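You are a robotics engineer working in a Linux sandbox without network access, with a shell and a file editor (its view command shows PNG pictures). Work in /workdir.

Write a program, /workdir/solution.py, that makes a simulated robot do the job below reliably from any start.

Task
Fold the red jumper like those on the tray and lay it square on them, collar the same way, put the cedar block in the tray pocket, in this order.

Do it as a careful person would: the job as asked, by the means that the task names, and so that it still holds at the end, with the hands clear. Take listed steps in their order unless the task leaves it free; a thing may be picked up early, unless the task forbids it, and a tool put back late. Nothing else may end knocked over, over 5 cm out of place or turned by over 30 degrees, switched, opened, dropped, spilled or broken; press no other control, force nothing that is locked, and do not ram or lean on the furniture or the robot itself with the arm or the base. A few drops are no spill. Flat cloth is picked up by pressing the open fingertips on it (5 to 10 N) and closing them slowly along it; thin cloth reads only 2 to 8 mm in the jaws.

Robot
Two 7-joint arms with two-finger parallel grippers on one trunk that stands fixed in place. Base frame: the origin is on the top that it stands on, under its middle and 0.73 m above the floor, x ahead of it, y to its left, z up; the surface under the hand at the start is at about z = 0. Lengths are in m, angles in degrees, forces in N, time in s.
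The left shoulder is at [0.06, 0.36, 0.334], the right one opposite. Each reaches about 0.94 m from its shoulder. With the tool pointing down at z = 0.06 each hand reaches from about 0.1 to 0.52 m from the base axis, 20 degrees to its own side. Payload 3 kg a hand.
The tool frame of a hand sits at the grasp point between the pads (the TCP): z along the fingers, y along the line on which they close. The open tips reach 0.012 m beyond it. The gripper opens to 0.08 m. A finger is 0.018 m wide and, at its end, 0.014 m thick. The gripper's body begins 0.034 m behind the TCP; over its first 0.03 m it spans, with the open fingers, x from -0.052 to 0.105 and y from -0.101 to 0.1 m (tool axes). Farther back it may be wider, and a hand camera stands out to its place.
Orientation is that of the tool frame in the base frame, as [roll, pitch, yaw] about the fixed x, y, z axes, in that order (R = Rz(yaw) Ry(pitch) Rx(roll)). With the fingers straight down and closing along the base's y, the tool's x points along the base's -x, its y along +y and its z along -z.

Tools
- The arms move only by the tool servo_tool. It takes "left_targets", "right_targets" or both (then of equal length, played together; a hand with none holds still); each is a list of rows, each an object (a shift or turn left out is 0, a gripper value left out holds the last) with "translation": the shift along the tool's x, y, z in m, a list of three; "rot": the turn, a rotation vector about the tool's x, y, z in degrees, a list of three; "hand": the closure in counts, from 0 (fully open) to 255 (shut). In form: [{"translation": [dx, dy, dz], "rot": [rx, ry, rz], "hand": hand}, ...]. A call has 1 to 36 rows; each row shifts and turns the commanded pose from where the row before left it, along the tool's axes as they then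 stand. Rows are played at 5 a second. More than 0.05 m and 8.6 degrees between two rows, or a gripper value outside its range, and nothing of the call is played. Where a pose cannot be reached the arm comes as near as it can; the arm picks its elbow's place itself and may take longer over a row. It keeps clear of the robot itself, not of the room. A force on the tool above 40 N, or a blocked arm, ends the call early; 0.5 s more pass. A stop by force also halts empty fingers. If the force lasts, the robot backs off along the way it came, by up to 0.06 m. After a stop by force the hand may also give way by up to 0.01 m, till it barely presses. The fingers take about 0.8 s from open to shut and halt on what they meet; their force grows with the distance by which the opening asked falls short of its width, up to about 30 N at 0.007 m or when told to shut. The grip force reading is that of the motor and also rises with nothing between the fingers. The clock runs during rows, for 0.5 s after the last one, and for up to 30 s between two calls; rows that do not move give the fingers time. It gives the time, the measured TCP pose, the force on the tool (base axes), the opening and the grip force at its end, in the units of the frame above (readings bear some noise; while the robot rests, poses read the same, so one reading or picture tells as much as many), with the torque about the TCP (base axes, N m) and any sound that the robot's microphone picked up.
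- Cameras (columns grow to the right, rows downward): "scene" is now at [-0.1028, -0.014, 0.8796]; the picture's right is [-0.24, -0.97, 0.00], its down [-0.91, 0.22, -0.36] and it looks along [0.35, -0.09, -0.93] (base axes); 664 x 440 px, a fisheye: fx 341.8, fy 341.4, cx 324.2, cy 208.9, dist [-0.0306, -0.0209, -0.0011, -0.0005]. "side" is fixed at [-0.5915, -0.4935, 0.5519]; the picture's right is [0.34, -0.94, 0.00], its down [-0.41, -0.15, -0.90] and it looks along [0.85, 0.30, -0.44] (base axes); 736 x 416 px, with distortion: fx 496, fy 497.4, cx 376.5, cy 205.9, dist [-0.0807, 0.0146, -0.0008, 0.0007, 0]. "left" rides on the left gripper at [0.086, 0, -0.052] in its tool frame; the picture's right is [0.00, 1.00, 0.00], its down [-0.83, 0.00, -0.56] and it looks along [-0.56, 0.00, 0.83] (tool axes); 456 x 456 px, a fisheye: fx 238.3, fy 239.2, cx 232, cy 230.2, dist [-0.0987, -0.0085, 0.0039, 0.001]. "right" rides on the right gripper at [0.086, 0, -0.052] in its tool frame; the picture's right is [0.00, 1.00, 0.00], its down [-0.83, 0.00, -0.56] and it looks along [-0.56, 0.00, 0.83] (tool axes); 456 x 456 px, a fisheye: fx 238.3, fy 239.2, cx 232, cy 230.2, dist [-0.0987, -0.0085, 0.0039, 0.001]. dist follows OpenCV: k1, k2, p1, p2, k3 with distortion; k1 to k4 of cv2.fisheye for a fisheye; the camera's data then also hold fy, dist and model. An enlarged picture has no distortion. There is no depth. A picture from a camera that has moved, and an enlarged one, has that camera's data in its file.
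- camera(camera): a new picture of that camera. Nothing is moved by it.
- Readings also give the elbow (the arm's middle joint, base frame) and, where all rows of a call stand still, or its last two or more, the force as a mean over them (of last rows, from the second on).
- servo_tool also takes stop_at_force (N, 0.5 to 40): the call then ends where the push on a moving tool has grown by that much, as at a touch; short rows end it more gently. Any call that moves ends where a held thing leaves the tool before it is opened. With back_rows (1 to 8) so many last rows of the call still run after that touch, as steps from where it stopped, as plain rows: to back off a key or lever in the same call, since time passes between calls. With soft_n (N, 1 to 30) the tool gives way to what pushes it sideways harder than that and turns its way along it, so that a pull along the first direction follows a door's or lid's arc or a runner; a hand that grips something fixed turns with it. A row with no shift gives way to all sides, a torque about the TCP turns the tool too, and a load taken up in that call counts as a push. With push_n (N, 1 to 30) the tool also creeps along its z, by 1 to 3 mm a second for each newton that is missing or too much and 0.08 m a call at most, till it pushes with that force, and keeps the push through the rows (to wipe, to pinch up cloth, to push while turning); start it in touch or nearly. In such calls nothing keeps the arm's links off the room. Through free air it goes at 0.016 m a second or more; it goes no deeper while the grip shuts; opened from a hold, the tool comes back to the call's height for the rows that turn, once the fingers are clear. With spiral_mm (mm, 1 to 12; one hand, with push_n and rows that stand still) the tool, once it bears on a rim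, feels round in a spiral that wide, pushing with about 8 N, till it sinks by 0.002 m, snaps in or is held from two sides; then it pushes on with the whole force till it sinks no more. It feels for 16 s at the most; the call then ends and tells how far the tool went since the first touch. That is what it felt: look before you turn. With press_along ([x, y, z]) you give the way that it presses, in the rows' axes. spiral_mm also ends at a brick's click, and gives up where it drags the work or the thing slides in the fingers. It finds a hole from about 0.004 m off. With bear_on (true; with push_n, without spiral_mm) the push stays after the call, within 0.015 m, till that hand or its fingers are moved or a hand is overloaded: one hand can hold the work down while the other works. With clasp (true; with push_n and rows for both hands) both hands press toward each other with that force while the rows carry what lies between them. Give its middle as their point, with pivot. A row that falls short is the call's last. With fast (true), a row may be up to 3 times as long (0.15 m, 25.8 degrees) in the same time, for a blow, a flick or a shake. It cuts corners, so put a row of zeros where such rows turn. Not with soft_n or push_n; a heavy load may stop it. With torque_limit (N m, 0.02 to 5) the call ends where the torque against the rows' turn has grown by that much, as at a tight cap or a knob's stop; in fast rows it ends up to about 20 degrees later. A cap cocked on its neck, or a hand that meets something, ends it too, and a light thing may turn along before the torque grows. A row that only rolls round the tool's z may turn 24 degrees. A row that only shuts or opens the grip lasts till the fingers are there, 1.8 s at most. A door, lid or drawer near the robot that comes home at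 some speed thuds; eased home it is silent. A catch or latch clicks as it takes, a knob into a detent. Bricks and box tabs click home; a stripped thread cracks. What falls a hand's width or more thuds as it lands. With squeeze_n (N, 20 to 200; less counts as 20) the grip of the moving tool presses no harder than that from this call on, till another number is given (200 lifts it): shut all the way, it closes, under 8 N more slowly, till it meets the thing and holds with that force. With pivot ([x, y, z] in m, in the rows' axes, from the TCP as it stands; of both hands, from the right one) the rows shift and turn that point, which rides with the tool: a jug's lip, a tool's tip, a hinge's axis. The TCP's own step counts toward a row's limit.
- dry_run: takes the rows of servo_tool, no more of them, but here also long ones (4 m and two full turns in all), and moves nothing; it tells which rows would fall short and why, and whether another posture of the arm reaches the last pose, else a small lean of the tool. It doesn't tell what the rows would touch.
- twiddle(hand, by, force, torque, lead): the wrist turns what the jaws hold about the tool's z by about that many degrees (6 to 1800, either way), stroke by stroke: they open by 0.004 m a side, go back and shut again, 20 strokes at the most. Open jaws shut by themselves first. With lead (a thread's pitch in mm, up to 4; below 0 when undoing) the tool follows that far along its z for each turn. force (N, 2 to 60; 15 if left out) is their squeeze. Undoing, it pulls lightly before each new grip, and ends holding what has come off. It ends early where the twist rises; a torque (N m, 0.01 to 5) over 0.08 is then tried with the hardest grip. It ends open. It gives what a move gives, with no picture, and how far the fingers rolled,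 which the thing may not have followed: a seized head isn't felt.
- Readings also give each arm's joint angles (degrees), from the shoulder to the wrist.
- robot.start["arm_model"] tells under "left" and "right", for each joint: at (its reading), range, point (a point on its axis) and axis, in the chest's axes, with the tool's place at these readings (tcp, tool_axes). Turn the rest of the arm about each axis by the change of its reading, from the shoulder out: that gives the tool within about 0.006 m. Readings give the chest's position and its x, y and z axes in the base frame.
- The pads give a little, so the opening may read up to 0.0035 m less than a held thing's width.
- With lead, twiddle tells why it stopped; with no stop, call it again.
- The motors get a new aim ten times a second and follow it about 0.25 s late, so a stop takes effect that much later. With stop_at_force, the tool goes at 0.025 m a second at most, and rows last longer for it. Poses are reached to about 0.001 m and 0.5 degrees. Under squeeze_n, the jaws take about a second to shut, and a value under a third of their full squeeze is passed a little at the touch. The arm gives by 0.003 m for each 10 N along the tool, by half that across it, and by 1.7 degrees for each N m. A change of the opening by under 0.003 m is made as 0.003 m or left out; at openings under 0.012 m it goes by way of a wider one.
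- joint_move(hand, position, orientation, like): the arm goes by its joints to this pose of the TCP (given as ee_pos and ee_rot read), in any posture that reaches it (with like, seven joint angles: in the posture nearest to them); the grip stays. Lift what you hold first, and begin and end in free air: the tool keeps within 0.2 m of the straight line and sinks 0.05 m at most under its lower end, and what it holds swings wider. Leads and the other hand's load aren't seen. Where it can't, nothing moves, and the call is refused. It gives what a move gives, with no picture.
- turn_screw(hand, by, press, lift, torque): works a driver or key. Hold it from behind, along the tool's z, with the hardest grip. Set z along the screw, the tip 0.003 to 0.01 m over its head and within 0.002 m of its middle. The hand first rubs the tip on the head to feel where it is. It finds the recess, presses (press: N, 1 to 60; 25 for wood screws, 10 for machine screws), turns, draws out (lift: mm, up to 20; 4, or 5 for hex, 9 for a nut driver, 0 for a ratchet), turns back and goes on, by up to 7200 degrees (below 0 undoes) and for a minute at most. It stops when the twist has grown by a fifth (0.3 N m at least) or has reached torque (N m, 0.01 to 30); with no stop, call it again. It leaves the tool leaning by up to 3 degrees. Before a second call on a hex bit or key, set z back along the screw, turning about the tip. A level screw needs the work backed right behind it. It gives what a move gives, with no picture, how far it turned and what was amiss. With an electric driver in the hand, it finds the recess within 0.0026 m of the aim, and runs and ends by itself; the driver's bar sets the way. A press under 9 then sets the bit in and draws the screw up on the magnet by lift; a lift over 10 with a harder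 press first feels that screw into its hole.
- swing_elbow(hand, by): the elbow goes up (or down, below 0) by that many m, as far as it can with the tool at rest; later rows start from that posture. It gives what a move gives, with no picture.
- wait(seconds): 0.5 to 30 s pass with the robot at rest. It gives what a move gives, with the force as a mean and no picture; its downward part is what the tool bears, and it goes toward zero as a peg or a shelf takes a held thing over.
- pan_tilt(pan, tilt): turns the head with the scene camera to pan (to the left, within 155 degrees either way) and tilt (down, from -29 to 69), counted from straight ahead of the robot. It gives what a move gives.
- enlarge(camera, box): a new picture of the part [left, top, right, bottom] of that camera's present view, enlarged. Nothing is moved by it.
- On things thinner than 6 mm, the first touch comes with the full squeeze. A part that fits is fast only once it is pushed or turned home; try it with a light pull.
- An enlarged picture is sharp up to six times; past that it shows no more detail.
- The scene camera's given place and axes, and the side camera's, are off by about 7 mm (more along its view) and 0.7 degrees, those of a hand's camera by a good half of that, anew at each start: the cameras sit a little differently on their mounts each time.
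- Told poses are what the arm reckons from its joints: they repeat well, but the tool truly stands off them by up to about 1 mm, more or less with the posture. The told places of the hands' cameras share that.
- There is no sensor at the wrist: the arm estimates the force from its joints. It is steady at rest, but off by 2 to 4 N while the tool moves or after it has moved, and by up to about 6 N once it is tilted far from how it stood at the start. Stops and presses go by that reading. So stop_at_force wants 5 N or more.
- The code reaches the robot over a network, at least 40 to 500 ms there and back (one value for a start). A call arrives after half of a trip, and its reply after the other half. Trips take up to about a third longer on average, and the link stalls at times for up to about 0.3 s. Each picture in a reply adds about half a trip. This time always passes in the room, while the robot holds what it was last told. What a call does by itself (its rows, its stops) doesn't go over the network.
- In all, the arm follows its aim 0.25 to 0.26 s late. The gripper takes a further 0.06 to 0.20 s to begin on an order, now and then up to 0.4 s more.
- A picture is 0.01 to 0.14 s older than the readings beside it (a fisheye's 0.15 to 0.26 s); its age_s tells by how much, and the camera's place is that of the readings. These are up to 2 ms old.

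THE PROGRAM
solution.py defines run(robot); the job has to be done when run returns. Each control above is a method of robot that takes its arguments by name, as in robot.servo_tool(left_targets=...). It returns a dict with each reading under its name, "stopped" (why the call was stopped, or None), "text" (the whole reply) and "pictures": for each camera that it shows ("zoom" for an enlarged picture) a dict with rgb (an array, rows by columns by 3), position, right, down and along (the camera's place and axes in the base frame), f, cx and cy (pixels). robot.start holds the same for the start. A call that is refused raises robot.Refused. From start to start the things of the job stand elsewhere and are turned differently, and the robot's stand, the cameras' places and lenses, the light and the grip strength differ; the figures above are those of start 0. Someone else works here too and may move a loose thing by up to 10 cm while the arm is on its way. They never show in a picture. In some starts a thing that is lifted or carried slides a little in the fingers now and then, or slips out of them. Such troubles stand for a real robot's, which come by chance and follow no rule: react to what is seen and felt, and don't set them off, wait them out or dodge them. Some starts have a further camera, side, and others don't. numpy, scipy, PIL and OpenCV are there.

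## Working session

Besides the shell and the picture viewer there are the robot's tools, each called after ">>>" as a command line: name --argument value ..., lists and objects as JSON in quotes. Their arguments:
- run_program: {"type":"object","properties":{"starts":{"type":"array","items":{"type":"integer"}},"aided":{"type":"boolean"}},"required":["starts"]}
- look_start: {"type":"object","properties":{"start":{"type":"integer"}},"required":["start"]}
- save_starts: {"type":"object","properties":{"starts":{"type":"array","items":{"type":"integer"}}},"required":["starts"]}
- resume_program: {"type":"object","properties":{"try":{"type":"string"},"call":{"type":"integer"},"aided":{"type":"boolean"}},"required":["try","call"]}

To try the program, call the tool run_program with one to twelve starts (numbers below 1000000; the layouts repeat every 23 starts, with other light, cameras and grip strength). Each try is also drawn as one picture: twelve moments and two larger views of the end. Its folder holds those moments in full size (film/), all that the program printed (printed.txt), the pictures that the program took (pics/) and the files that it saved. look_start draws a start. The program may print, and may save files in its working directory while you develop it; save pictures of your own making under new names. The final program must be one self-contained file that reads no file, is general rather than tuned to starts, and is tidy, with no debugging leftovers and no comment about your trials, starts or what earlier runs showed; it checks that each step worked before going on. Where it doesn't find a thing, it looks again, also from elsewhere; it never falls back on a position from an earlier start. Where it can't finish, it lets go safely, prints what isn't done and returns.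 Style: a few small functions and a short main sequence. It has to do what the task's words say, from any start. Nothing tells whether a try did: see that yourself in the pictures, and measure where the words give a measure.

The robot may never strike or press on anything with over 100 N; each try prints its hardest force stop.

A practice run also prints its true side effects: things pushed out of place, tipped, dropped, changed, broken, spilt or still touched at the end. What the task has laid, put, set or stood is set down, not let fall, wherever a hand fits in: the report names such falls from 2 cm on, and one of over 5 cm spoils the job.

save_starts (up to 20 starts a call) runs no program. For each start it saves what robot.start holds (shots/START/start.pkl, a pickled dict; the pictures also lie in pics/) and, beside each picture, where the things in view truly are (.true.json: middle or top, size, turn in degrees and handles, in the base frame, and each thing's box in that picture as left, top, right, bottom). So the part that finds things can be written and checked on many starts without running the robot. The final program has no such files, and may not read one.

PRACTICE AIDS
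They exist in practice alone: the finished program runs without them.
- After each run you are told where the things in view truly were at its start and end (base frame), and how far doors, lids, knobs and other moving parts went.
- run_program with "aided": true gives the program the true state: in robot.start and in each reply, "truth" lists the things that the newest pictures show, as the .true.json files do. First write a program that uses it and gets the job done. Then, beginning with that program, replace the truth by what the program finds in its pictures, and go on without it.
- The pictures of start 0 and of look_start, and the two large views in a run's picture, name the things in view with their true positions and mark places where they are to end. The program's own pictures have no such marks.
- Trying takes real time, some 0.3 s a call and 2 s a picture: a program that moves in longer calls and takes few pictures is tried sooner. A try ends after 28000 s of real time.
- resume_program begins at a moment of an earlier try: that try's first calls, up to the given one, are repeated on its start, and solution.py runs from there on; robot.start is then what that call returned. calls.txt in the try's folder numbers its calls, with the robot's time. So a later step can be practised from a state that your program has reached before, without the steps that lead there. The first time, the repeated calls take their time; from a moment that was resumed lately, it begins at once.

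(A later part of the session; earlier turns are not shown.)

View /workdir/tmp/m.png

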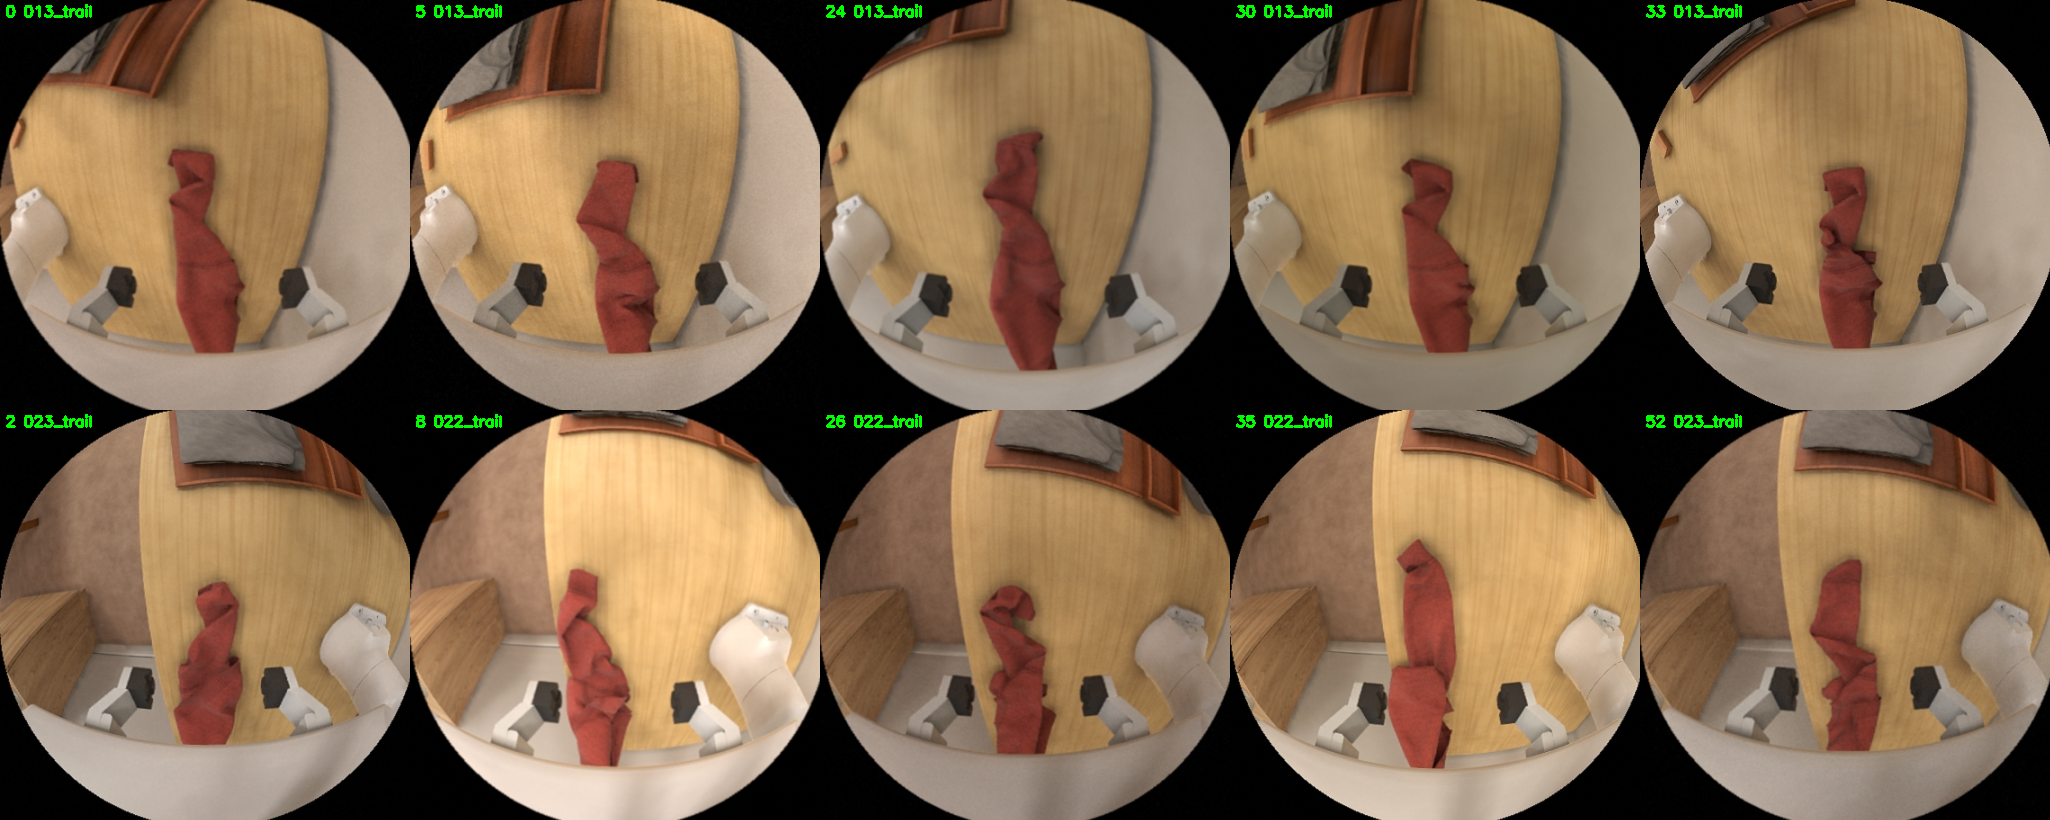

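```bash
cd /workdir; ls; ls dev runs; cat dev/core.py
```

```text
dev
pics
runs
shots
solution.py
start0
tmp
dev:
base.py
core.py
core_old.py
core_v2.py
e1.py
e2.py
e3.py
e4.py
e5.py
e6.py
e7.py
kin.py
lib.py
mont.py
ov.py
raw.py
see.py
see_v2.py
tv.py

runs:
003_start0
004_start0
005_start0
005_start2
005_start5
005_start8
006_start0
006_start1
006_start12
006_start2
006_start3
006_start4
006_start5
006_start6
007_start100
007_start123
007_start31
007_start54
007_start77
007_start8
008_start0
008_start2
008_start24
008_start26
008_start30
008_start35
008_start5
008_start50
008_start52
008_start55
008_start61
008_start8
009_start0
009_start2
009_start5
009_start8
010_start0
010_start2
010_start8
011_start0
011_start2
011_start24
011_start26
011_start30
011_start33
011_start35
011_start5
011_start50
011_start52
011_start55
011_start8
import time, pickle, os  #dbg
import numpy as np
import cv2
from scipy import ndimage
from scipy.spatial.transform import Rotation as Rot

NEAR, FAR = HANDS = ("near", "far")
SIDE = {NEAR: 1, FAR: -1}
DOWN = np.diag([-1.0, 1.0, -1.0])
UP = np.array([0, 0, 1.0, 0, 0, 0])
CAMERA_AT = np.array([0.086, 0.0, -0.052])
WRIST_BACK, WRIST_ASIDE = 0.207, 0.088
FOLDED, STRETCHED = 0.255, 0.69


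class Trouble(Exception):
    """A step didn't come out as it should."""


def unit(v):
    return np.asarray(v, float) / (np.linalg.norm(v, axis=-1, keepdims=True) + 1e-12)


def heading(v):
    return np.degrees(np.arctan2(v[1], v[0]))


def toward(angle):
    return np.array([np.cos(np.radians(angle)), np.sin(np.radians(angle))])


def across(v):
    return np.array([-v[1], v[0]])


def wrap(angle):
    return (angle + 180) % 360 - 180


def counts(width):
    return int(round(255 * (1 - width / 0.08)))


def pose(xy, z, yaw, lean=(0, 0)):
    """x, y, z, the yaw that the hand's camera faces, and the lean of the tips in x and y."""
    return np.array([xy[0], xy[1], z, yaw, lean[0], lean[1]], float)


def rotation(p):
    lean = Rot.from_rotvec([p[5], -p[4], 0], degrees=True)
    return (lean * Rot.from_euler("z", p[3], degrees=True)).as_matrix() @ DOWN


def view(xy, height, yaw, lean=20):
    """The pose that puts a hand's camera over this place, with the fingers out of its way."""
    p = pose(xy, height, yaw, -lean * toward(yaw))
    p[:3] -= rotation(p) @ CAMERA_AT
    return p


def project(pic, points):
    p = np.asarray(points, float) - pic["position"]
    x, y, z = p @ pic["right"], p @ pic["down"], p @ pic["along"]
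    r = np.hypot(x, y) + 1e-12
    angle = np.arctan2(r, z)
    if pic.get("model") == "fisheye":
        spread = angle * np.polyval(np.r_[pic["dist"][3::-1], 1], angle ** 2)
    else:
        spread = np.tan(np.minimum(angle, 1.3))
    spread = np.where(angle < 1.3, spread, 100) / r
    return np.stack([pic["cx"] + pic["f"] * x * spread, pic["cy"] + pic.get("fy", pic["f"]) * y * spread], -1)


class Arms:
    """Both arms, in the base frame mirrored so that the near arm and the jumper are at positive y."""

    def __init__(self, robot, side):
        self.robot, self.now, self.side = robot, robot.start, side
        self.n = 0  #dbg
        self.mirror = np.array([1.0, side, 1.0])
        self.name = dict(zip(HANDS[::side], ("left", "right")))
        feet = {h: robot.start["arm_model"][self.name[h]]["point"][0] for h in HANDS}
        self.shoulder = {h: (np.array([*feet[h][:2], 0]) + robot.start["chest position"]) * self.mirror for h in HANDS}
        self.aim = {h: pose((0, 0), 0, 0) for h in HANDS}
        self.aim = {h: self.measured(h) for h in HANDS}

    def call(self, name, **arguments):
        t = time.time()  #dbg
        self.n += 1  #dbg
        try:
            reply = getattr(self.robot, name)(**arguments)
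        except self.robot.Refused as refusal:
            self.log(f"[{self.n}] {name} REFUSED {refusal}")  #dbg
            raise Trouble(str(refusal))
        if "left_ee_pos" in reply:
            self.now = reply
        extra = [l for l in reply['text'].split('\n') if l.split(':')[0] not in self.robot.start and not any(k in l for k in ('joints allow', 'mean force', 'so far', 'stopped in'))] if name not in ('camera', 'enlarge') else ''  #dbg
        if name not in ('camera', 'enlarge'): self.log(f"[{self.n}] {name} real {time.time()-t:.0f} sim {reply.get('time')} {str(reply.get('stopped') or '')[:110]} {str(extra or '')[:220]}")  #dbg
        return reply

    def log(self, *a):  #dbg
        with open('log.txt', 'a') as f: print(*[np.round(x, 3) if isinstance(x, (float, np.ndarray, np.floating)) else x for x in a], file=f)  #dbg

    def show(self, h):  #dbg
        r, n = self.now, self.name[h]  #dbg
        self.log('   ', h, self.at(h), self.aim[h][3:].round(), 'F', r[n+'_force'], 'w', str(r[n+'_gripper_width']), 'q', np.round(r[n+'_joint angles']).astype(int).tolist())  #dbg

    def truth(self, name='red jumper'):  #dbg
        for x in self.now.get('truth') or []:  #dbg
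            if x['name'] == name: return {k: np.array(v) * self.mirror if k in ('centre', 'top', 'own_corners', 'neck', 'corners') else v * self.side if k == 'yaw' else v for k, v in x.items()}  #dbg

    def tr(self):  #dbg
        t = self.truth()  #dbg
        if t: self.log('    T', *[np.round(t[k], 3).tolist() for k in ('own_corners', 'neck', 'lies_open', 'top_z')])  #dbg

    def snap(self, camera, tag=None, box=None):
        camera = self.name.get(camera, camera)
        if box is None:
            pic = self.call("camera", camera=camera)["pictures"][camera]
        else:
            pic = self.call("enlarge", camera=camera, box=[int(v) for v in box])["pictures"]["zoom"]
        pic = {**pic, **{k: np.array(pic[k]) * self.mirror for k in ("position", "right", "down", "along")}}
        pic['truth'] = self.truth()  #dbg
        pickle.dump(pic, open(f'{self.n:03d}_{tag}.pkl', 'wb'))  #dbg
        return pic

    def at(self, hand):
        return self.mirror * self.now[self.name[hand] + "_ee_pos"]

    def mirrored(self, axes):
        return axes * np.outer(self.mirror, self.mirror)

    def axes(self, hand):
        return self.mirrored(Rot.from_euler("xyz", self.now[self.name[hand] + "_ee_rot"], degrees=True).as_matrix())

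    def width(self, hand):
        return self.now[self.name[hand] + "_gripper_width"]

    def measured(self, hand):
        axes = self.axes(hand)
        lean = np.degrees(np.arccos(np.clip(-axes[2, 2], -1, 1))) * unit(axes[:2, 2])
        upright = rotation(pose((0, 0), 0, 0, lean)).T @ axes
        yaw = self.aim[hand][3] + wrap(-heading(upright[:, 0]) - self.aim[hand][3])
        return pose(self.at(hand), self.at(hand)[2], yaw, lean)

    def outward(self, hand, xy):
        return unit(np.asarray(xy)[:2] - self.shoulder[hand][:2])

    def yaw_for(self, hand, xy, yaw, liked):
        """That yaw or its opposite: the one nearer to the liked one that the wrist can take at that place."""
        middle = heading(self.outward(hand, xy)) - 45 * SIDE[hand]
        middle = np.clip(liked, middle - 65, middle + 65)
        return middle + (yaw - middle + 90) % 180 - 90

    def strain(self, hand, p, leans):
        """For each lean, by how much the arm is folded or stretched too far at this place."""
        size = np.radians(np.linalg.norm(leans, axis=1, keepdims=True))
        tips = np.hstack([np.sin(size) * unit(leans), -np.cos(size)])
        back = np.r_[-self.outward(hand, p), 0]
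        wrist = p[:3] - WRIST_BACK * tips + WRIST_ASIDE * unit(back - (tips @ back)[:, None] * tips)
        span = np.linalg.norm(wrist - self.shoulder[hand], axis=1)
        return np.maximum(np.maximum(FOLDED - span, span - STRETCHED), 0)

    def eased(self, hand, p, way=None, limits=(-45, 65)):
        """The pose, leant along way just enough to be in easy reach."""
        more = np.arange(*limits, 0.5)
        leans = p[4:] + more[:, None] * (self.outward(hand, p) if way is None else way)
        return np.r_[p[:4], leans[np.argmin(np.abs(more) + 1e4 * self.strain(hand, p, leans))]]

    def stance(self, hand, xy, z, yaw):
        """A pose with level fingertips and a yaw as near to this one as the arm's reach allows."""
        radial = (heading(self.outward(hand, xy)) - yaw + 90) % 180 - 90
        for turn in np.linspace(0, radial, 10):
            p = self.eased(hand, pose(xy, z, yaw + turn), toward(yaw + turn), (-35, 15))
            if self.strain(hand, p, p[None, 4:])[0] < 0.002:
                return p
        raise Trouble(f"the {self.name[hand]} hand can't reach {np.round(xy * self.mirror[:2], 2)}")

    def go(self, hand, p):
        """Take a hand through free air to a pose, with its elbow up."""
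        p = self.eased(hand, p)
        swing = heading(self.outward(hand, p))
        reach = np.linalg.norm(p[:2] - self.shoulder[hand][:2])
        like = [-SIDE[hand] * swing, 90 * (reach - 0.2 - p[2]), 0, 120, 0, 55, SIDE[hand] * (p[3] - swing)]
        try:
            reply = self.call("joint_move", hand=self.name[hand], position=(p[:3] * self.mirror).tolist(), like=[float(v) for v in like],
                              orientation=Rot.from_matrix(self.mirrored(rotation(p))).as_euler("xyz", degrees=True).tolist())
        except Trouble:
            return self.move({hand: [p]})
        self.aim[hand] = p
        self.show(hand)  #dbg
        self.check(reply, [hand])

    def check(self, reply, hands):
        if reply["stopped"] or any(np.linalg.norm(self.at(h) - self.aim[h][:3]) > 0.015 for h in hands):
            self.aim.update({h: self.measured(h) for h in hands})
            raise Trouble(reply["stopped"] or "a hand fell short")

    def path(self, ways, speed):
        """Way points of each hand, turned into poses a fifth of a second apart."""
        start, steps = {h: self.measured(h) for h in ways}, {h: [] for h in ways}
        for ends in zip(*[zip([start[h]] + w[:-1], w) for h, w in ways.items()]):
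            legs = np.array([[self.eased(h, p) for p in np.linspace(a, b, 25)] for h, (a, b) in zip(ways, ends)])
            legs[:, 0] = [([start[h]] + steps[h])[-1] for h in ways]
            gaps = np.diff(legs, axis=1)
            cost = np.maximum(np.linalg.norm(gaps[..., :3], axis=2) * 5 / speed, np.linalg.norm(gaps[..., 3:], axis=2) / 7.5)
            clock = np.r_[0, np.cumsum(cost.max(0) + 1e-6)]
            ticks = np.linspace(0, clock[-1], int(np.ceil(clock[-1])) + 1)[1:]
            for h, leg in zip(ways, legs):
                steps[h] += list(np.array([np.interp(ticks, clock, c) for c in leg.T]).T)
        return {h: [*s[:-1], 0.4 * ([start[h]] + s)[-2] + 0.6 * s[-1], s[-1]] for h, s in steps.items()}

    def rows(self, hand, poses):
        here, axes, rows = self.at(hand), self.axes(hand), []
        for p in poses:
            then = rotation(p)
            rows.append({"translation": (axes.T @ (p[:3] - here) * self.mirror).tolist(),
                         "rot": Rot.from_matrix(self.mirrored(axes.T @ then)).as_rotvec(degrees=True).tolist()})
            here, axes = p[:3], then
        return rows

    def play(self, rows, **options):
        for first in range(0, max(map(len, rows.values())), 36):
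            reply = self.call("servo_tool", **{self.name[h] + "_targets": r[first:first + 36] for h, r in rows.items()}, **options)
            if reply["stopped"]:
                break
        for h in rows: self.show(h)  #dbg
        return reply

    def move(self, ways, speed=0.23, opening=None, rest=0):
        """Take the hands through their way points together."""
        steps = self.path(ways, speed)
        rows = {h: self.rows(h, s + s[-1:] * rest) for h, s in steps.items()}
        for h in ways:
            self.aim[h] = steps[h][-1]
            if opening is not None:
                rows[h][0]["hand"] = counts(opening)
        self.check(self.play(rows), ways)

    def fingers(self, hands, widths, **options):
        return self.play({h: [{"hand": counts(w)} for w in widths] for h in hands}, **options)
```

```bash
cd /workdir; cat dev/see.py; cat dev/e7.py; cat dev/lib.py dev/ov.py dev/raw.py
```

```text
CELL = 0.002
XS, YS = np.arange(-0.2, 0.8, CELL), np.arange(-1.0, 1.0, CELL)
GRID = np.stack(np.meshgrid(XS, YS, indexing="ij"), -1)


def from_above(pic, grid=GRID, z=0.003):
    """The picture as it would look from straight above, and where it holds anything."""
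    uv = project(pic, np.dstack([grid, np.full(grid.shape[:2], z)])).astype(np.float32)
    rgb = cv2.remap(pic["rgb"], uv[..., 0], uv[..., 1], cv2.INTER_LINEAR)
    return rgb, rgb.max(-1) > 12


def chroma(rgb):
    logs = np.log(cv2.GaussianBlur(rgb.astype(np.float32), (0, 0), 0.8) + 4)
    return logs[..., 0] - logs[..., 1], logs[..., 1] - logs[..., 2]


def largest(mask):
    n, labels, stats, _ = cv2.connectedComponentsWithStats(mask.astype(np.uint8))
    return labels == 1 + np.argmax(stats[1:, 4]) if n > 1 else mask > 0


class Cloth:
    def __init__(self, pic, z=0.003, beyond=-1.0):
        self.pic = pic
        self.rgb, seen = from_above(pic, z=z)
        a, b = chroma(self.rgb)
        wood = seen & (b > 0.25) & (a > 0.05) & (a < b) & (np.linalg.norm(GRID - pic["position"][:2], axis=-1) < 0.35)
        a, b = a - np.median(a[wood]), b - np.median(b[wood])
        self.wood = seen & (np.abs(a) < 0.13) & (b > -0.17)
        red = (seen & (a - b > 0.42) & (a > 0.25) & (b < -0.08) & (GRID[..., 1] > beyond)).astype(np.uint8)
        red = cv2.morphologyEx(red, cv2.MORPH_OPEN, np.ones((3, 3), np.uint8))
        self.mask = ndimage.binary_fill_holes(largest(cv2.morphologyEx(red, cv2.MORPH_CLOSE, np.ones((3, 3), np.uint8))))
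        self.points = GRID[self.mask]

    def edges(self):
        """How far the table top reaches in x and in y."""
        top = largest(ndimage.binary_opening(self.wood, iterations=3))
        return XS[top.sum(1) > 0.1 / CELL].max(), YS[top.sum(0) > 0.1 / CELL].max()

    def farthest(self, way, among=slice(None)):
        points = self.points[among]
        reach = points @ unit(way)
        return points[reach > reach.max() - 0.002].mean(0)

    def end(self, start):
        """The tip that lies farthest from start, and the way from it into the cloth."""
        full = cv2.GaussianBlur(self.mask.astype(np.float32), (0, 0), 0.015 / CELL)[self.mask]
        tip = self.points[np.argmax(np.linalg.norm(self.points - start, axis=1) - 0.1 * full)]
        near = self.points[np.linalg.norm(self.points - tip, axis=1) < 0.04]
        return tip, unit(near.mean(0) - tip)

    def thickest(self):
        depth = cv2.distanceTransform(self.mask.astype(np.uint8), cv2.DIST_L2, 5)
        return GRID[depth > 0.9 * depth.max()].mean(0)

    def cuff(self, way):
        """The middle of the end that reaches farthest that way, and the way from it along the sleeve."""
        tip = self.farthest(way)
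        gap = np.linalg.norm(self.points - tip, axis=1)
        inward = unit(self.points[(gap > 0.06) & (gap < 0.11)].mean(0) - self.points[gap < 0.06].mean(0))
        near = self.points[gap < 0.08]
        depth = near @ inward
        return near[depth < depth.min() + 0.03].mean(0), inward


DRY = False


def pinch(b, spots, width=0.04):
    for h, p in spots.items():
        b.go(h, p + 0.1 * UP)
    if DRY:
        b.move({h: [p + UP * (0.07 if p[1] > 0.45 else 0.01)] for h, p in spots.items()}, opening=width)
        return b.fingers(list(spots), [0])
    for attempt in range(2):
        b.move({h: [p] for h, p in spots.items()}, opening=width)
        if b.k % 2 == 0:
            rows = [{"translation": [0, 0, 0]}] * 3 + [{"translation": [0.0003 * (-1) ** i, 0, 0], "hand": counts(w)} for i, w in enumerate(np.linspace(width, 0, 7)[1:])]
        else:
            rows = [{"translation": [0, 0, 0]}] * 3 + [{"hand": counts(width / 2)}, {"hand": 255}]
        r = b.play({h: rows for h in spots}, push_n=6)
        spots = {h: p for h, p in spots.items() if r['stopped'] or not 0.001 < b.width(h) < 0.016}
        if not spots:
            return
        b.log('MISSED', list(spots))
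        b.move({h: [p + 0.03 * UP] for h, p in spots.items()}, opening=width)
    raise Trouble('missed')


def let_go(b, hands, width=0.035):
    b.fingers(hands, [width])
    b.move({h: [b.aim[h] + 0.1 * UP] for h in hands})


def look(b, xy, tag, height=0.45, clear=True):
    if clear:
        b.go(FAR, pose((0.35, -0.08), 0.25, 90))
    b.go(NEAR, view(xy, height, 0))
    b.tr()
    pic = b.snap(NEAR, tag)
    if tag in ('flat', 'flap'):
        u, v = project(pic, [0.31, b.top + 0.09, 0])
        b.snap(NEAR, 'collar', [u - 75, v - 75, u + 75, v + 75])
    return Cloth(pic, beyond=b.rim)


def low(z):
    return max(z, 0.09) if DRY else z


def setup(robot):
    start = int(os.getcwd().split('start')[-1])
    b = Arms(robot, 1 if start % 23 in (2, 3, 6, 8, 12, 15, 17, 19) else -1)
    b.start, b.k = start, start // 23
    t = b.truth('tray pocket')
    way = toward(t['yaw'] + 90); way *= np.sign(way[0] * (0.26 - t['top'][0]))
    b.rim = t['top'][1] + 0.121 * way[1] + abs(toward(t['yaw'])[1]) * 0.115 + abs(toward(t['yaw'])[0]) * 0.16
    b.blk = b.truth('cedar block')
    return b


def park(b):
    p = b.blk['centre'][:2]
    yaw = b.yaw_for(FAR, p, b.blk['yaw'], 45)
    b.go(FAR, view(p, 0.22, yaw)); b.snap(FAR, 'block')
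    b.move({FAR: [pose(p, 0.1, yaw), pose(p, 0.018, yaw)]}, opening=0.06); b.fingers([FAR], [0])
    b.move({FAR: [b.aim[FAR] + 0.15 * UP]})
    q = b.stance(FAR, np.array([b.edge - 0.06, -0.38]), 0.019, 0)
    b.go(FAR, q + 0.15 * UP); b.move({FAR: [q]})
    let_go(b, [FAR], 0.06)


def spread(b):
    cloth = look(b, (0.25, 0.6), 'heap', clear=False)
    b.edge, b.end = cloth.edges()
    b.log('edges', b.edge, b.end, 'rim', b.rim)
    b.go(FAR, view((0.25, 0.0), 0.42, 90)); b.snap(FAR, 'tray')
    if b.blk['centre'][0] > 0.15:
        park(b)
    b.go(FAR, pose((0.33, -0.2), 0.3, 90))
    cloth = Cloth(cloth.pic, 0.01, b.rim)
    tip, d = cloth.end(cloth.thickest())
    g = tip + 0.012 * d
    pinch(b, {NEAR: b.stance(NEAR, g, 0.017, b.yaw_for(NEAR, g, heading(d), 45))}, 0.05)
    X, Y = min(0.46, b.edge - 0.09), max(0.19, b.rim + 0.07)
    b.move({NEAR: [pose(g + (0.03, -0.03), 0.25, b.aim[NEAR][3]), pose((X, 0.55), 0.68, 90), pose((X, Y - 0.02), 0.77, 90)]}, rest=2); b.tr()
    b.move({NEAR: [pose((X, Y + 0.41), 0.42, 90)]}, speed=0.2); b.tr()
    b.go(FAR, view((X - 0.02, Y - 0.06), 0.3, 90, 5))
    cloth = Cloth(b.snap(FAR, 'trail'), 0.008, b.rim)
    g, d = (np.array([X, Y]), toward(90)) if DRY else cloth.cuff((0, -1))
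    b.log('cuff', g, d)
    pinch(b, {FAR: b.stance(FAR, g, 0.017, b.yaw_for(FAR, g, heading(d), 90))}, 0.05)
    X0, X1, Y = 0.52, min(0.25, b.edge - 0.25), min(b.end - 0.11, 0.73)
    b.move({NEAR: [pose((X, Y - 0.03), 0.42, 90), pose((X0, Y), 0.40, 90)],
            FAR: [pose((X, Y - 0.55), 0.25, 90, (0, 15)), pose((X0, Y - 0.65), 0.40, 90, (0, 25))]}, rest=1); b.tr()
    b.snap('side', 'T')
    b.move({NEAR: [pose((X1 + 0.2, Y), 0.27, 90), pose((X1 + 0.04, Y), 0.11, 90), pose((X1, Y - 0.01), low(0.035), 90)],
            FAR: [pose((X1 + 0.2, Y - 0.65), 0.27, 90, (0, 25)), pose((X1 + 0.04, Y - 0.65), 0.15, 90, (0, 20)), pose((max(X1, 0.2), Y - 0.63), 0.13, 90, (0, 20))]}, speed=0.17)
    let_go(b, [NEAR])
    cloth = look(b, (X1 + 0.1, Y - 0.33), 'Tlay', 0.4, False)
    keep = np.abs(cloth.points[:, 1] - (Y - 0.33)) < 0.2
    cf, cn = (np.array([X1 + 0.19, Y - 0.46]), np.array([X1 + 0.19, Y - 0.2])) if DRY else (cloth.farthest((1, -0.45), keep), cloth.farthest((1, 0.45), keep))
    u = unit(cn - cf); v = across(u)
    b.log('hem', cf, cn, np.linalg.norm(cf - cn))
    g = cf + 0.028 * u + 0.012 * v
    pinch(b, {NEAR: b.stance(NEAR, g, 0.016, heading(-v))})
    b.top = max(0.19, b.rim + 0.04)
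    Y, X1 = b.top + 0.36, min(0.2, b.edge - 0.26)
    b.move({NEAR: [pose((0.43, Y - 0.13), 0.22, 45), pose((0.45, Y), 0.52, 90), pose((X0, Y), 0.55, 90)],
            FAR: [pose((0.36, Y - 0.44), 0.33, 90, (0, 20)), pose((0.45, Y - 0.34), 0.62, 90, (0, 30)), pose((X0, Y - 0.34), 0.65, 90, (0, 30))]}, rest=2); b.tr()
    b.snap('side', 'rough')
    b.move({NEAR: [pose((X0 - 0.04, Y), 0.3, 90), pose((X1 + 0.04, Y + 0.01), 0.09, 90), pose((X1, Y + 0.02), low(0.035), 90)],
            FAR: [pose((X0 - 0.04, Y - 0.34), 0.4, 90, (0, 30)), pose((X1 + 0.02, Y - 0.34), 0.16, 90, (0, 20)), pose((X1, Y - 0.35), 0.05, 90, (0, 15))]}, speed=0.18)
    let_go(b, HANDS)


def outer_side(b, cloth):
    if DRY:
        return np.array([b.X1 + 0.22, b.top + 0.365]), np.array([-1.0, 0]), np.array([0, -1.0]), 0.345
    corner = cloth.farthest((0.6, 1), cloth.points[:, 1] > b.top + 0.28)
    hem = np.array([cloth.farthest((0, 1), np.abs(cloth.points[:, 0] - x) < 0.002) for x in corner[0] - np.arange(0.02, 0.13, 0.01)])
    u = unit([-1, -np.polyfit(hem[:, 0], hem[:, 1], 1)[0]]); v = across(u)
    U, V = (cloth.points - corner) @ u, (cloth.points - corner) @ v
    length = V[np.abs(U - 0.03) < 0.003].max()
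    b.log('outer', corner, heading(v), length)
    return corner, u, v, length


def face_up(b):
    t = b.truth()
    c = t['own_corners']
    left = c[2] - c[3]; up = t['neck'] - (c[2] + c[3]) / 2
    return (left[0] * -1) * b.side > 0


def turn_over(b, cloth):
    corner, u, v, length = outer_side(b, cloth)
    hem, shoulder = corner + 0.03 * u + 0.012 * v, corner + 0.03 * u + (length - 0.02) * v
    yaw = heading(-v)
    pinch(b, {NEAR: b.stance(NEAR, hem, 0.016, yaw), FAR: b.stance(FAR, shoulder, 0.016, yaw)})
    span, X0, X1 = length - 0.032, 0.54, b.X1
    def both(x, z, lean, y=0):
        return {NEAR: pose((x, b.top + 0.353 + y), low(z), 90), FAR: pose((x, b.top + 0.353 + y - span), z, 90, (0, lean))}
    def chain(*w): return {h: [p[h] for p in w] for h in HANDS}
    b.move(chain(both(hem[0], 0.2, 15), both(0.45, 0.46, 25), both(X0, 0.48, 25)), rest=2); b.tr()
    b.snap('side', 'hang')
    b.move(chain(both(X0 - 0.06, 0.28, 25), both(X1 + 0.05, 0.07, 15), both(X1, 0.028, 10)), speed=0.16); b.tr()
    b.snap('scene', 'down')
    let_go(b, HANDS, 0.03)


def flap(b, cloth):
    corner, u, v, length = outer_side(b, cloth)
    U, V = (cloth.points - corner) @ u, (cloth.points - corner) @ v
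    out = -0.03 if b.edge - corner[0] > 0.05 else 0.0
    top = 0.31 if DRY else V[np.abs(U - out) < 0.003].max()
    hem, cap = corner + 0.018 * u + 0.014 * v, corner + out * u + (top - 0.025) * v
    yaw = heading(-v)
    pinch(b, {NEAR: b.stance(NEAR, hem, 0.016, yaw), FAR: b.stance(FAR, cap, 0.017, yaw)}, 0.03)
    a, c = b.aim[NEAR], b.aim[FAR] + [0, 0, 0, 0, 0, 15]
    line = 0.05
    def shift(p, by, z, lean): return np.r_[p[:2] + by * u, low(z) if p is a else z, p[3], p[4:] - lean * u]
    da, dc = 2 * (line - 0.018), 2 * (line - 0.01 - out)
    b.move({NEAR: [shift(a, 0.2 * da, 0.045, 5), shift(a, 0.7 * da, 0.05, 20), shift(a, da, 0.035, 25)],
            FAR: [shift(c, 0.2 * dc, 0.065, 5), shift(c, 0.7 * dc, 0.07, 10), shift(c, dc, 0.035, 12)]}, speed=0.1); b.tr()
    b.snap('scene', 'flapdown')
    b.fingers(HANDS, [0.025])
    b.move({h: [b.aim[h] + np.r_[0.03 * u, 0.04, 0, 0, 0], b.aim[h] + np.r_[0.03 * u, 0.1, 0, 0, 0]] for h in HANDS})


def run(robot):
    b = setup(robot)
    try:
        b.call('pan_tilt', pan=b.side * 45, tilt=65)
        spread(b)
        b.X1 = min(0.22, b.edge - 0.25)
        for n in range(1 if b.side < 0 or DRY else 2):
            turn_over(b, look(b, (0.3, b.top + 0.2), 'flat'))
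        flap(b, look(b, (0.3, b.top + 0.2), 'flat'))
        look(b, (0.3, b.top + 0.2), 'flap'); b.snap('side', 'end')
    except Exception as e:
        import traceback
        b.log('TROUBLE', traceback.format_exc()[-600:])
        b.snap('side', 'end'); b.snap('scene', 'end')
import sys, glob, json, pickle
sys.path.insert(0,'/workdir/dev')
exec(open('/workdir/dev/core.py').read()); exec(open('/workdir/dev/see.py').read())
from tv import grid, save, L, topview, frontview
def px(box,res,p): return (int(round((box[3]-p[1])/res)), int(round((box[1]-p[0])/res)))
def draw(pic, box, res=0.001, pts=(), cloth=None, z=0.003, label=''):
    im=np.ascontiguousarray(grid(topview(pic,*box,res,z),*box,res))
    if cloth is not None:
        cs,_=cv2.findContours(cloth.mask.astype(np.uint8),cv2.RETR_LIST,cv2.CHAIN_APPROX_NONE)
        for c in cs:
            for j,i in c[::3,0]: 
                u,v=px(box,res,GRID[i,j])
                if 0<=v<im.shape[0] and 0<=u<im.shape[1]: im[v,u]=(0,255,255)
    for k,p in enumerate(pts):
        cv2.circle(im,px(box,res,p),3,(0,255,0),-1)
    cv2.putText(im,label,(30,32),0,0.55,(0,255,0),2)
    return im
def tile(ims,cols,out='/workdir/tmp/m.png'):
    H=max(m.shape[0] for m in ims); W=max(m.shape[1] for m in ims)
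    o=np.zeros((H*((len(ims)+cols-1)//cols),W*cols,3),np.uint8)
    for k,m in enumerate(ims): o[k//cols*H:k//cols*H+m.shape[0],k%cols*W:k%cols*W+m.shape[1]]=m
    save(out,o)
exec(open('/workdir/dev/lib.py').read())
# usage: ov.py RUN tag[,tag] [res] [cols] [starts]
run,tags=sys.argv[1],sys.argv[2].split(',')
res=float(sys.argv[3]) if len(sys.argv)>3 else 0.002
cols=int(sys.argv[4]) if len(sys.argv)>4 else 4
only=[int(v) for v in sys.argv[5].split(',')] if len(sys.argv)>5 else None
ims=[]
for d in sorted(glob.glob(f'/workdir/runs/{run}_*'),key=lambda d:(int(d.split('start')[-1].split('_')[0])%23 in (2,3,6,8,12,15,17,19),int(d.split('start')[-1].split('_')[0]))):
    s=int(d.split('start')[-1].split('_')[0]); B=s%23 in (2,3,6,8,12,15,17,19)
    if only and s not in only: continue
    for tag in tags:
        for f in sorted(glob.glob(f'{d}/*_{tag}.pkl')):
            box=(0.08,0.64,0.0,0.84)
            if os.environ.get('BOX'):
                x0,x1,y0,y1=eval(os.environ['BOX']); box=(x0,x1,y0,y1)
            ims.append(draw(L(f),box,res,label=f'{s} {os.path.basename(f)[:-4]}'))
tile(ims,cols); print(len(ims))
exec(open('/workdir/dev/lib.py').read())
# raw.py RUN tag scale cols [starts]  : raw pictures, cropped round the red cloth
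run,tags=sys.argv[1],sys.argv[2].split(','); sc=float(sys.argv[3]); cols=int(sys.argv[4])
only=[int(v) for v in sys.argv[5].split(',')] if len(sys.argv)>5 else None
ims=[]
def num(d): return int(d.split('start')[-1].split('_')[0])
for d in sorted(glob.glob(f'/workdir/runs/{run}_*'),key=lambda d:(num(d)%23 in (2,3,6,8,12,15,17,19),num(d))):
    if only and num(d) not in only: continue
    for f in sorted(glob.glob(f'{d}/*.pkl')):
        if os.path.basename(f)[4:-4] not in tags: continue
        im=L(f)['rgb']
        if os.environ.get('CROP'):
            a,b=chroma(im); m=largest((a>0.7)&(b<0.22)); ys,xs=np.nonzero(m); H=int(os.environ['CROP'])//2
            if len(ys):
                cy,cx=int(np.clip((ys.min()+ys.max())/2,H,im.shape[0]-H)),int(np.clip((xs.min()+xs.max())/2,H,im.shape[1]-H)); im=im[cy-H:cy+H,cx-H:cx+H]
        im=cv2.resize(im,None,fx=sc,fy=sc,interpolation=cv2.INTER_CUBIC if sc>1 else cv2.INTER_AREA)
        cv2.putText(im,f'{num(d)} {os.path.basename(f)[:-4]}',(5,16),0,0.5,(0,255,0),2); ims.append(im)
tile(ims,cols); print(len(ims))
```

```bash
cd /workdir; BOX="(0.08,0.64,0.0,0.84)" python3 dev/ov.py 011 Tlay 0.002 3; ls start0/pics; ls runs/011_start0
```

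```text
9
000_left.json
000_left.png
000_right.json
000_right.png
000_scene.json
000_scene.png
000_side.json
000_side.png
003_heap.pkl
005_tray.pkl
013_trail.pkl
018_T.pkl
023_Tlay.pkl
028_rough.pkl
034_flat.pkl
035_collar.pkl
036_end.pkl
037_end.pkl
calls.txt
film
film.png
log.txt
pics
printed.txt
solution.py
```

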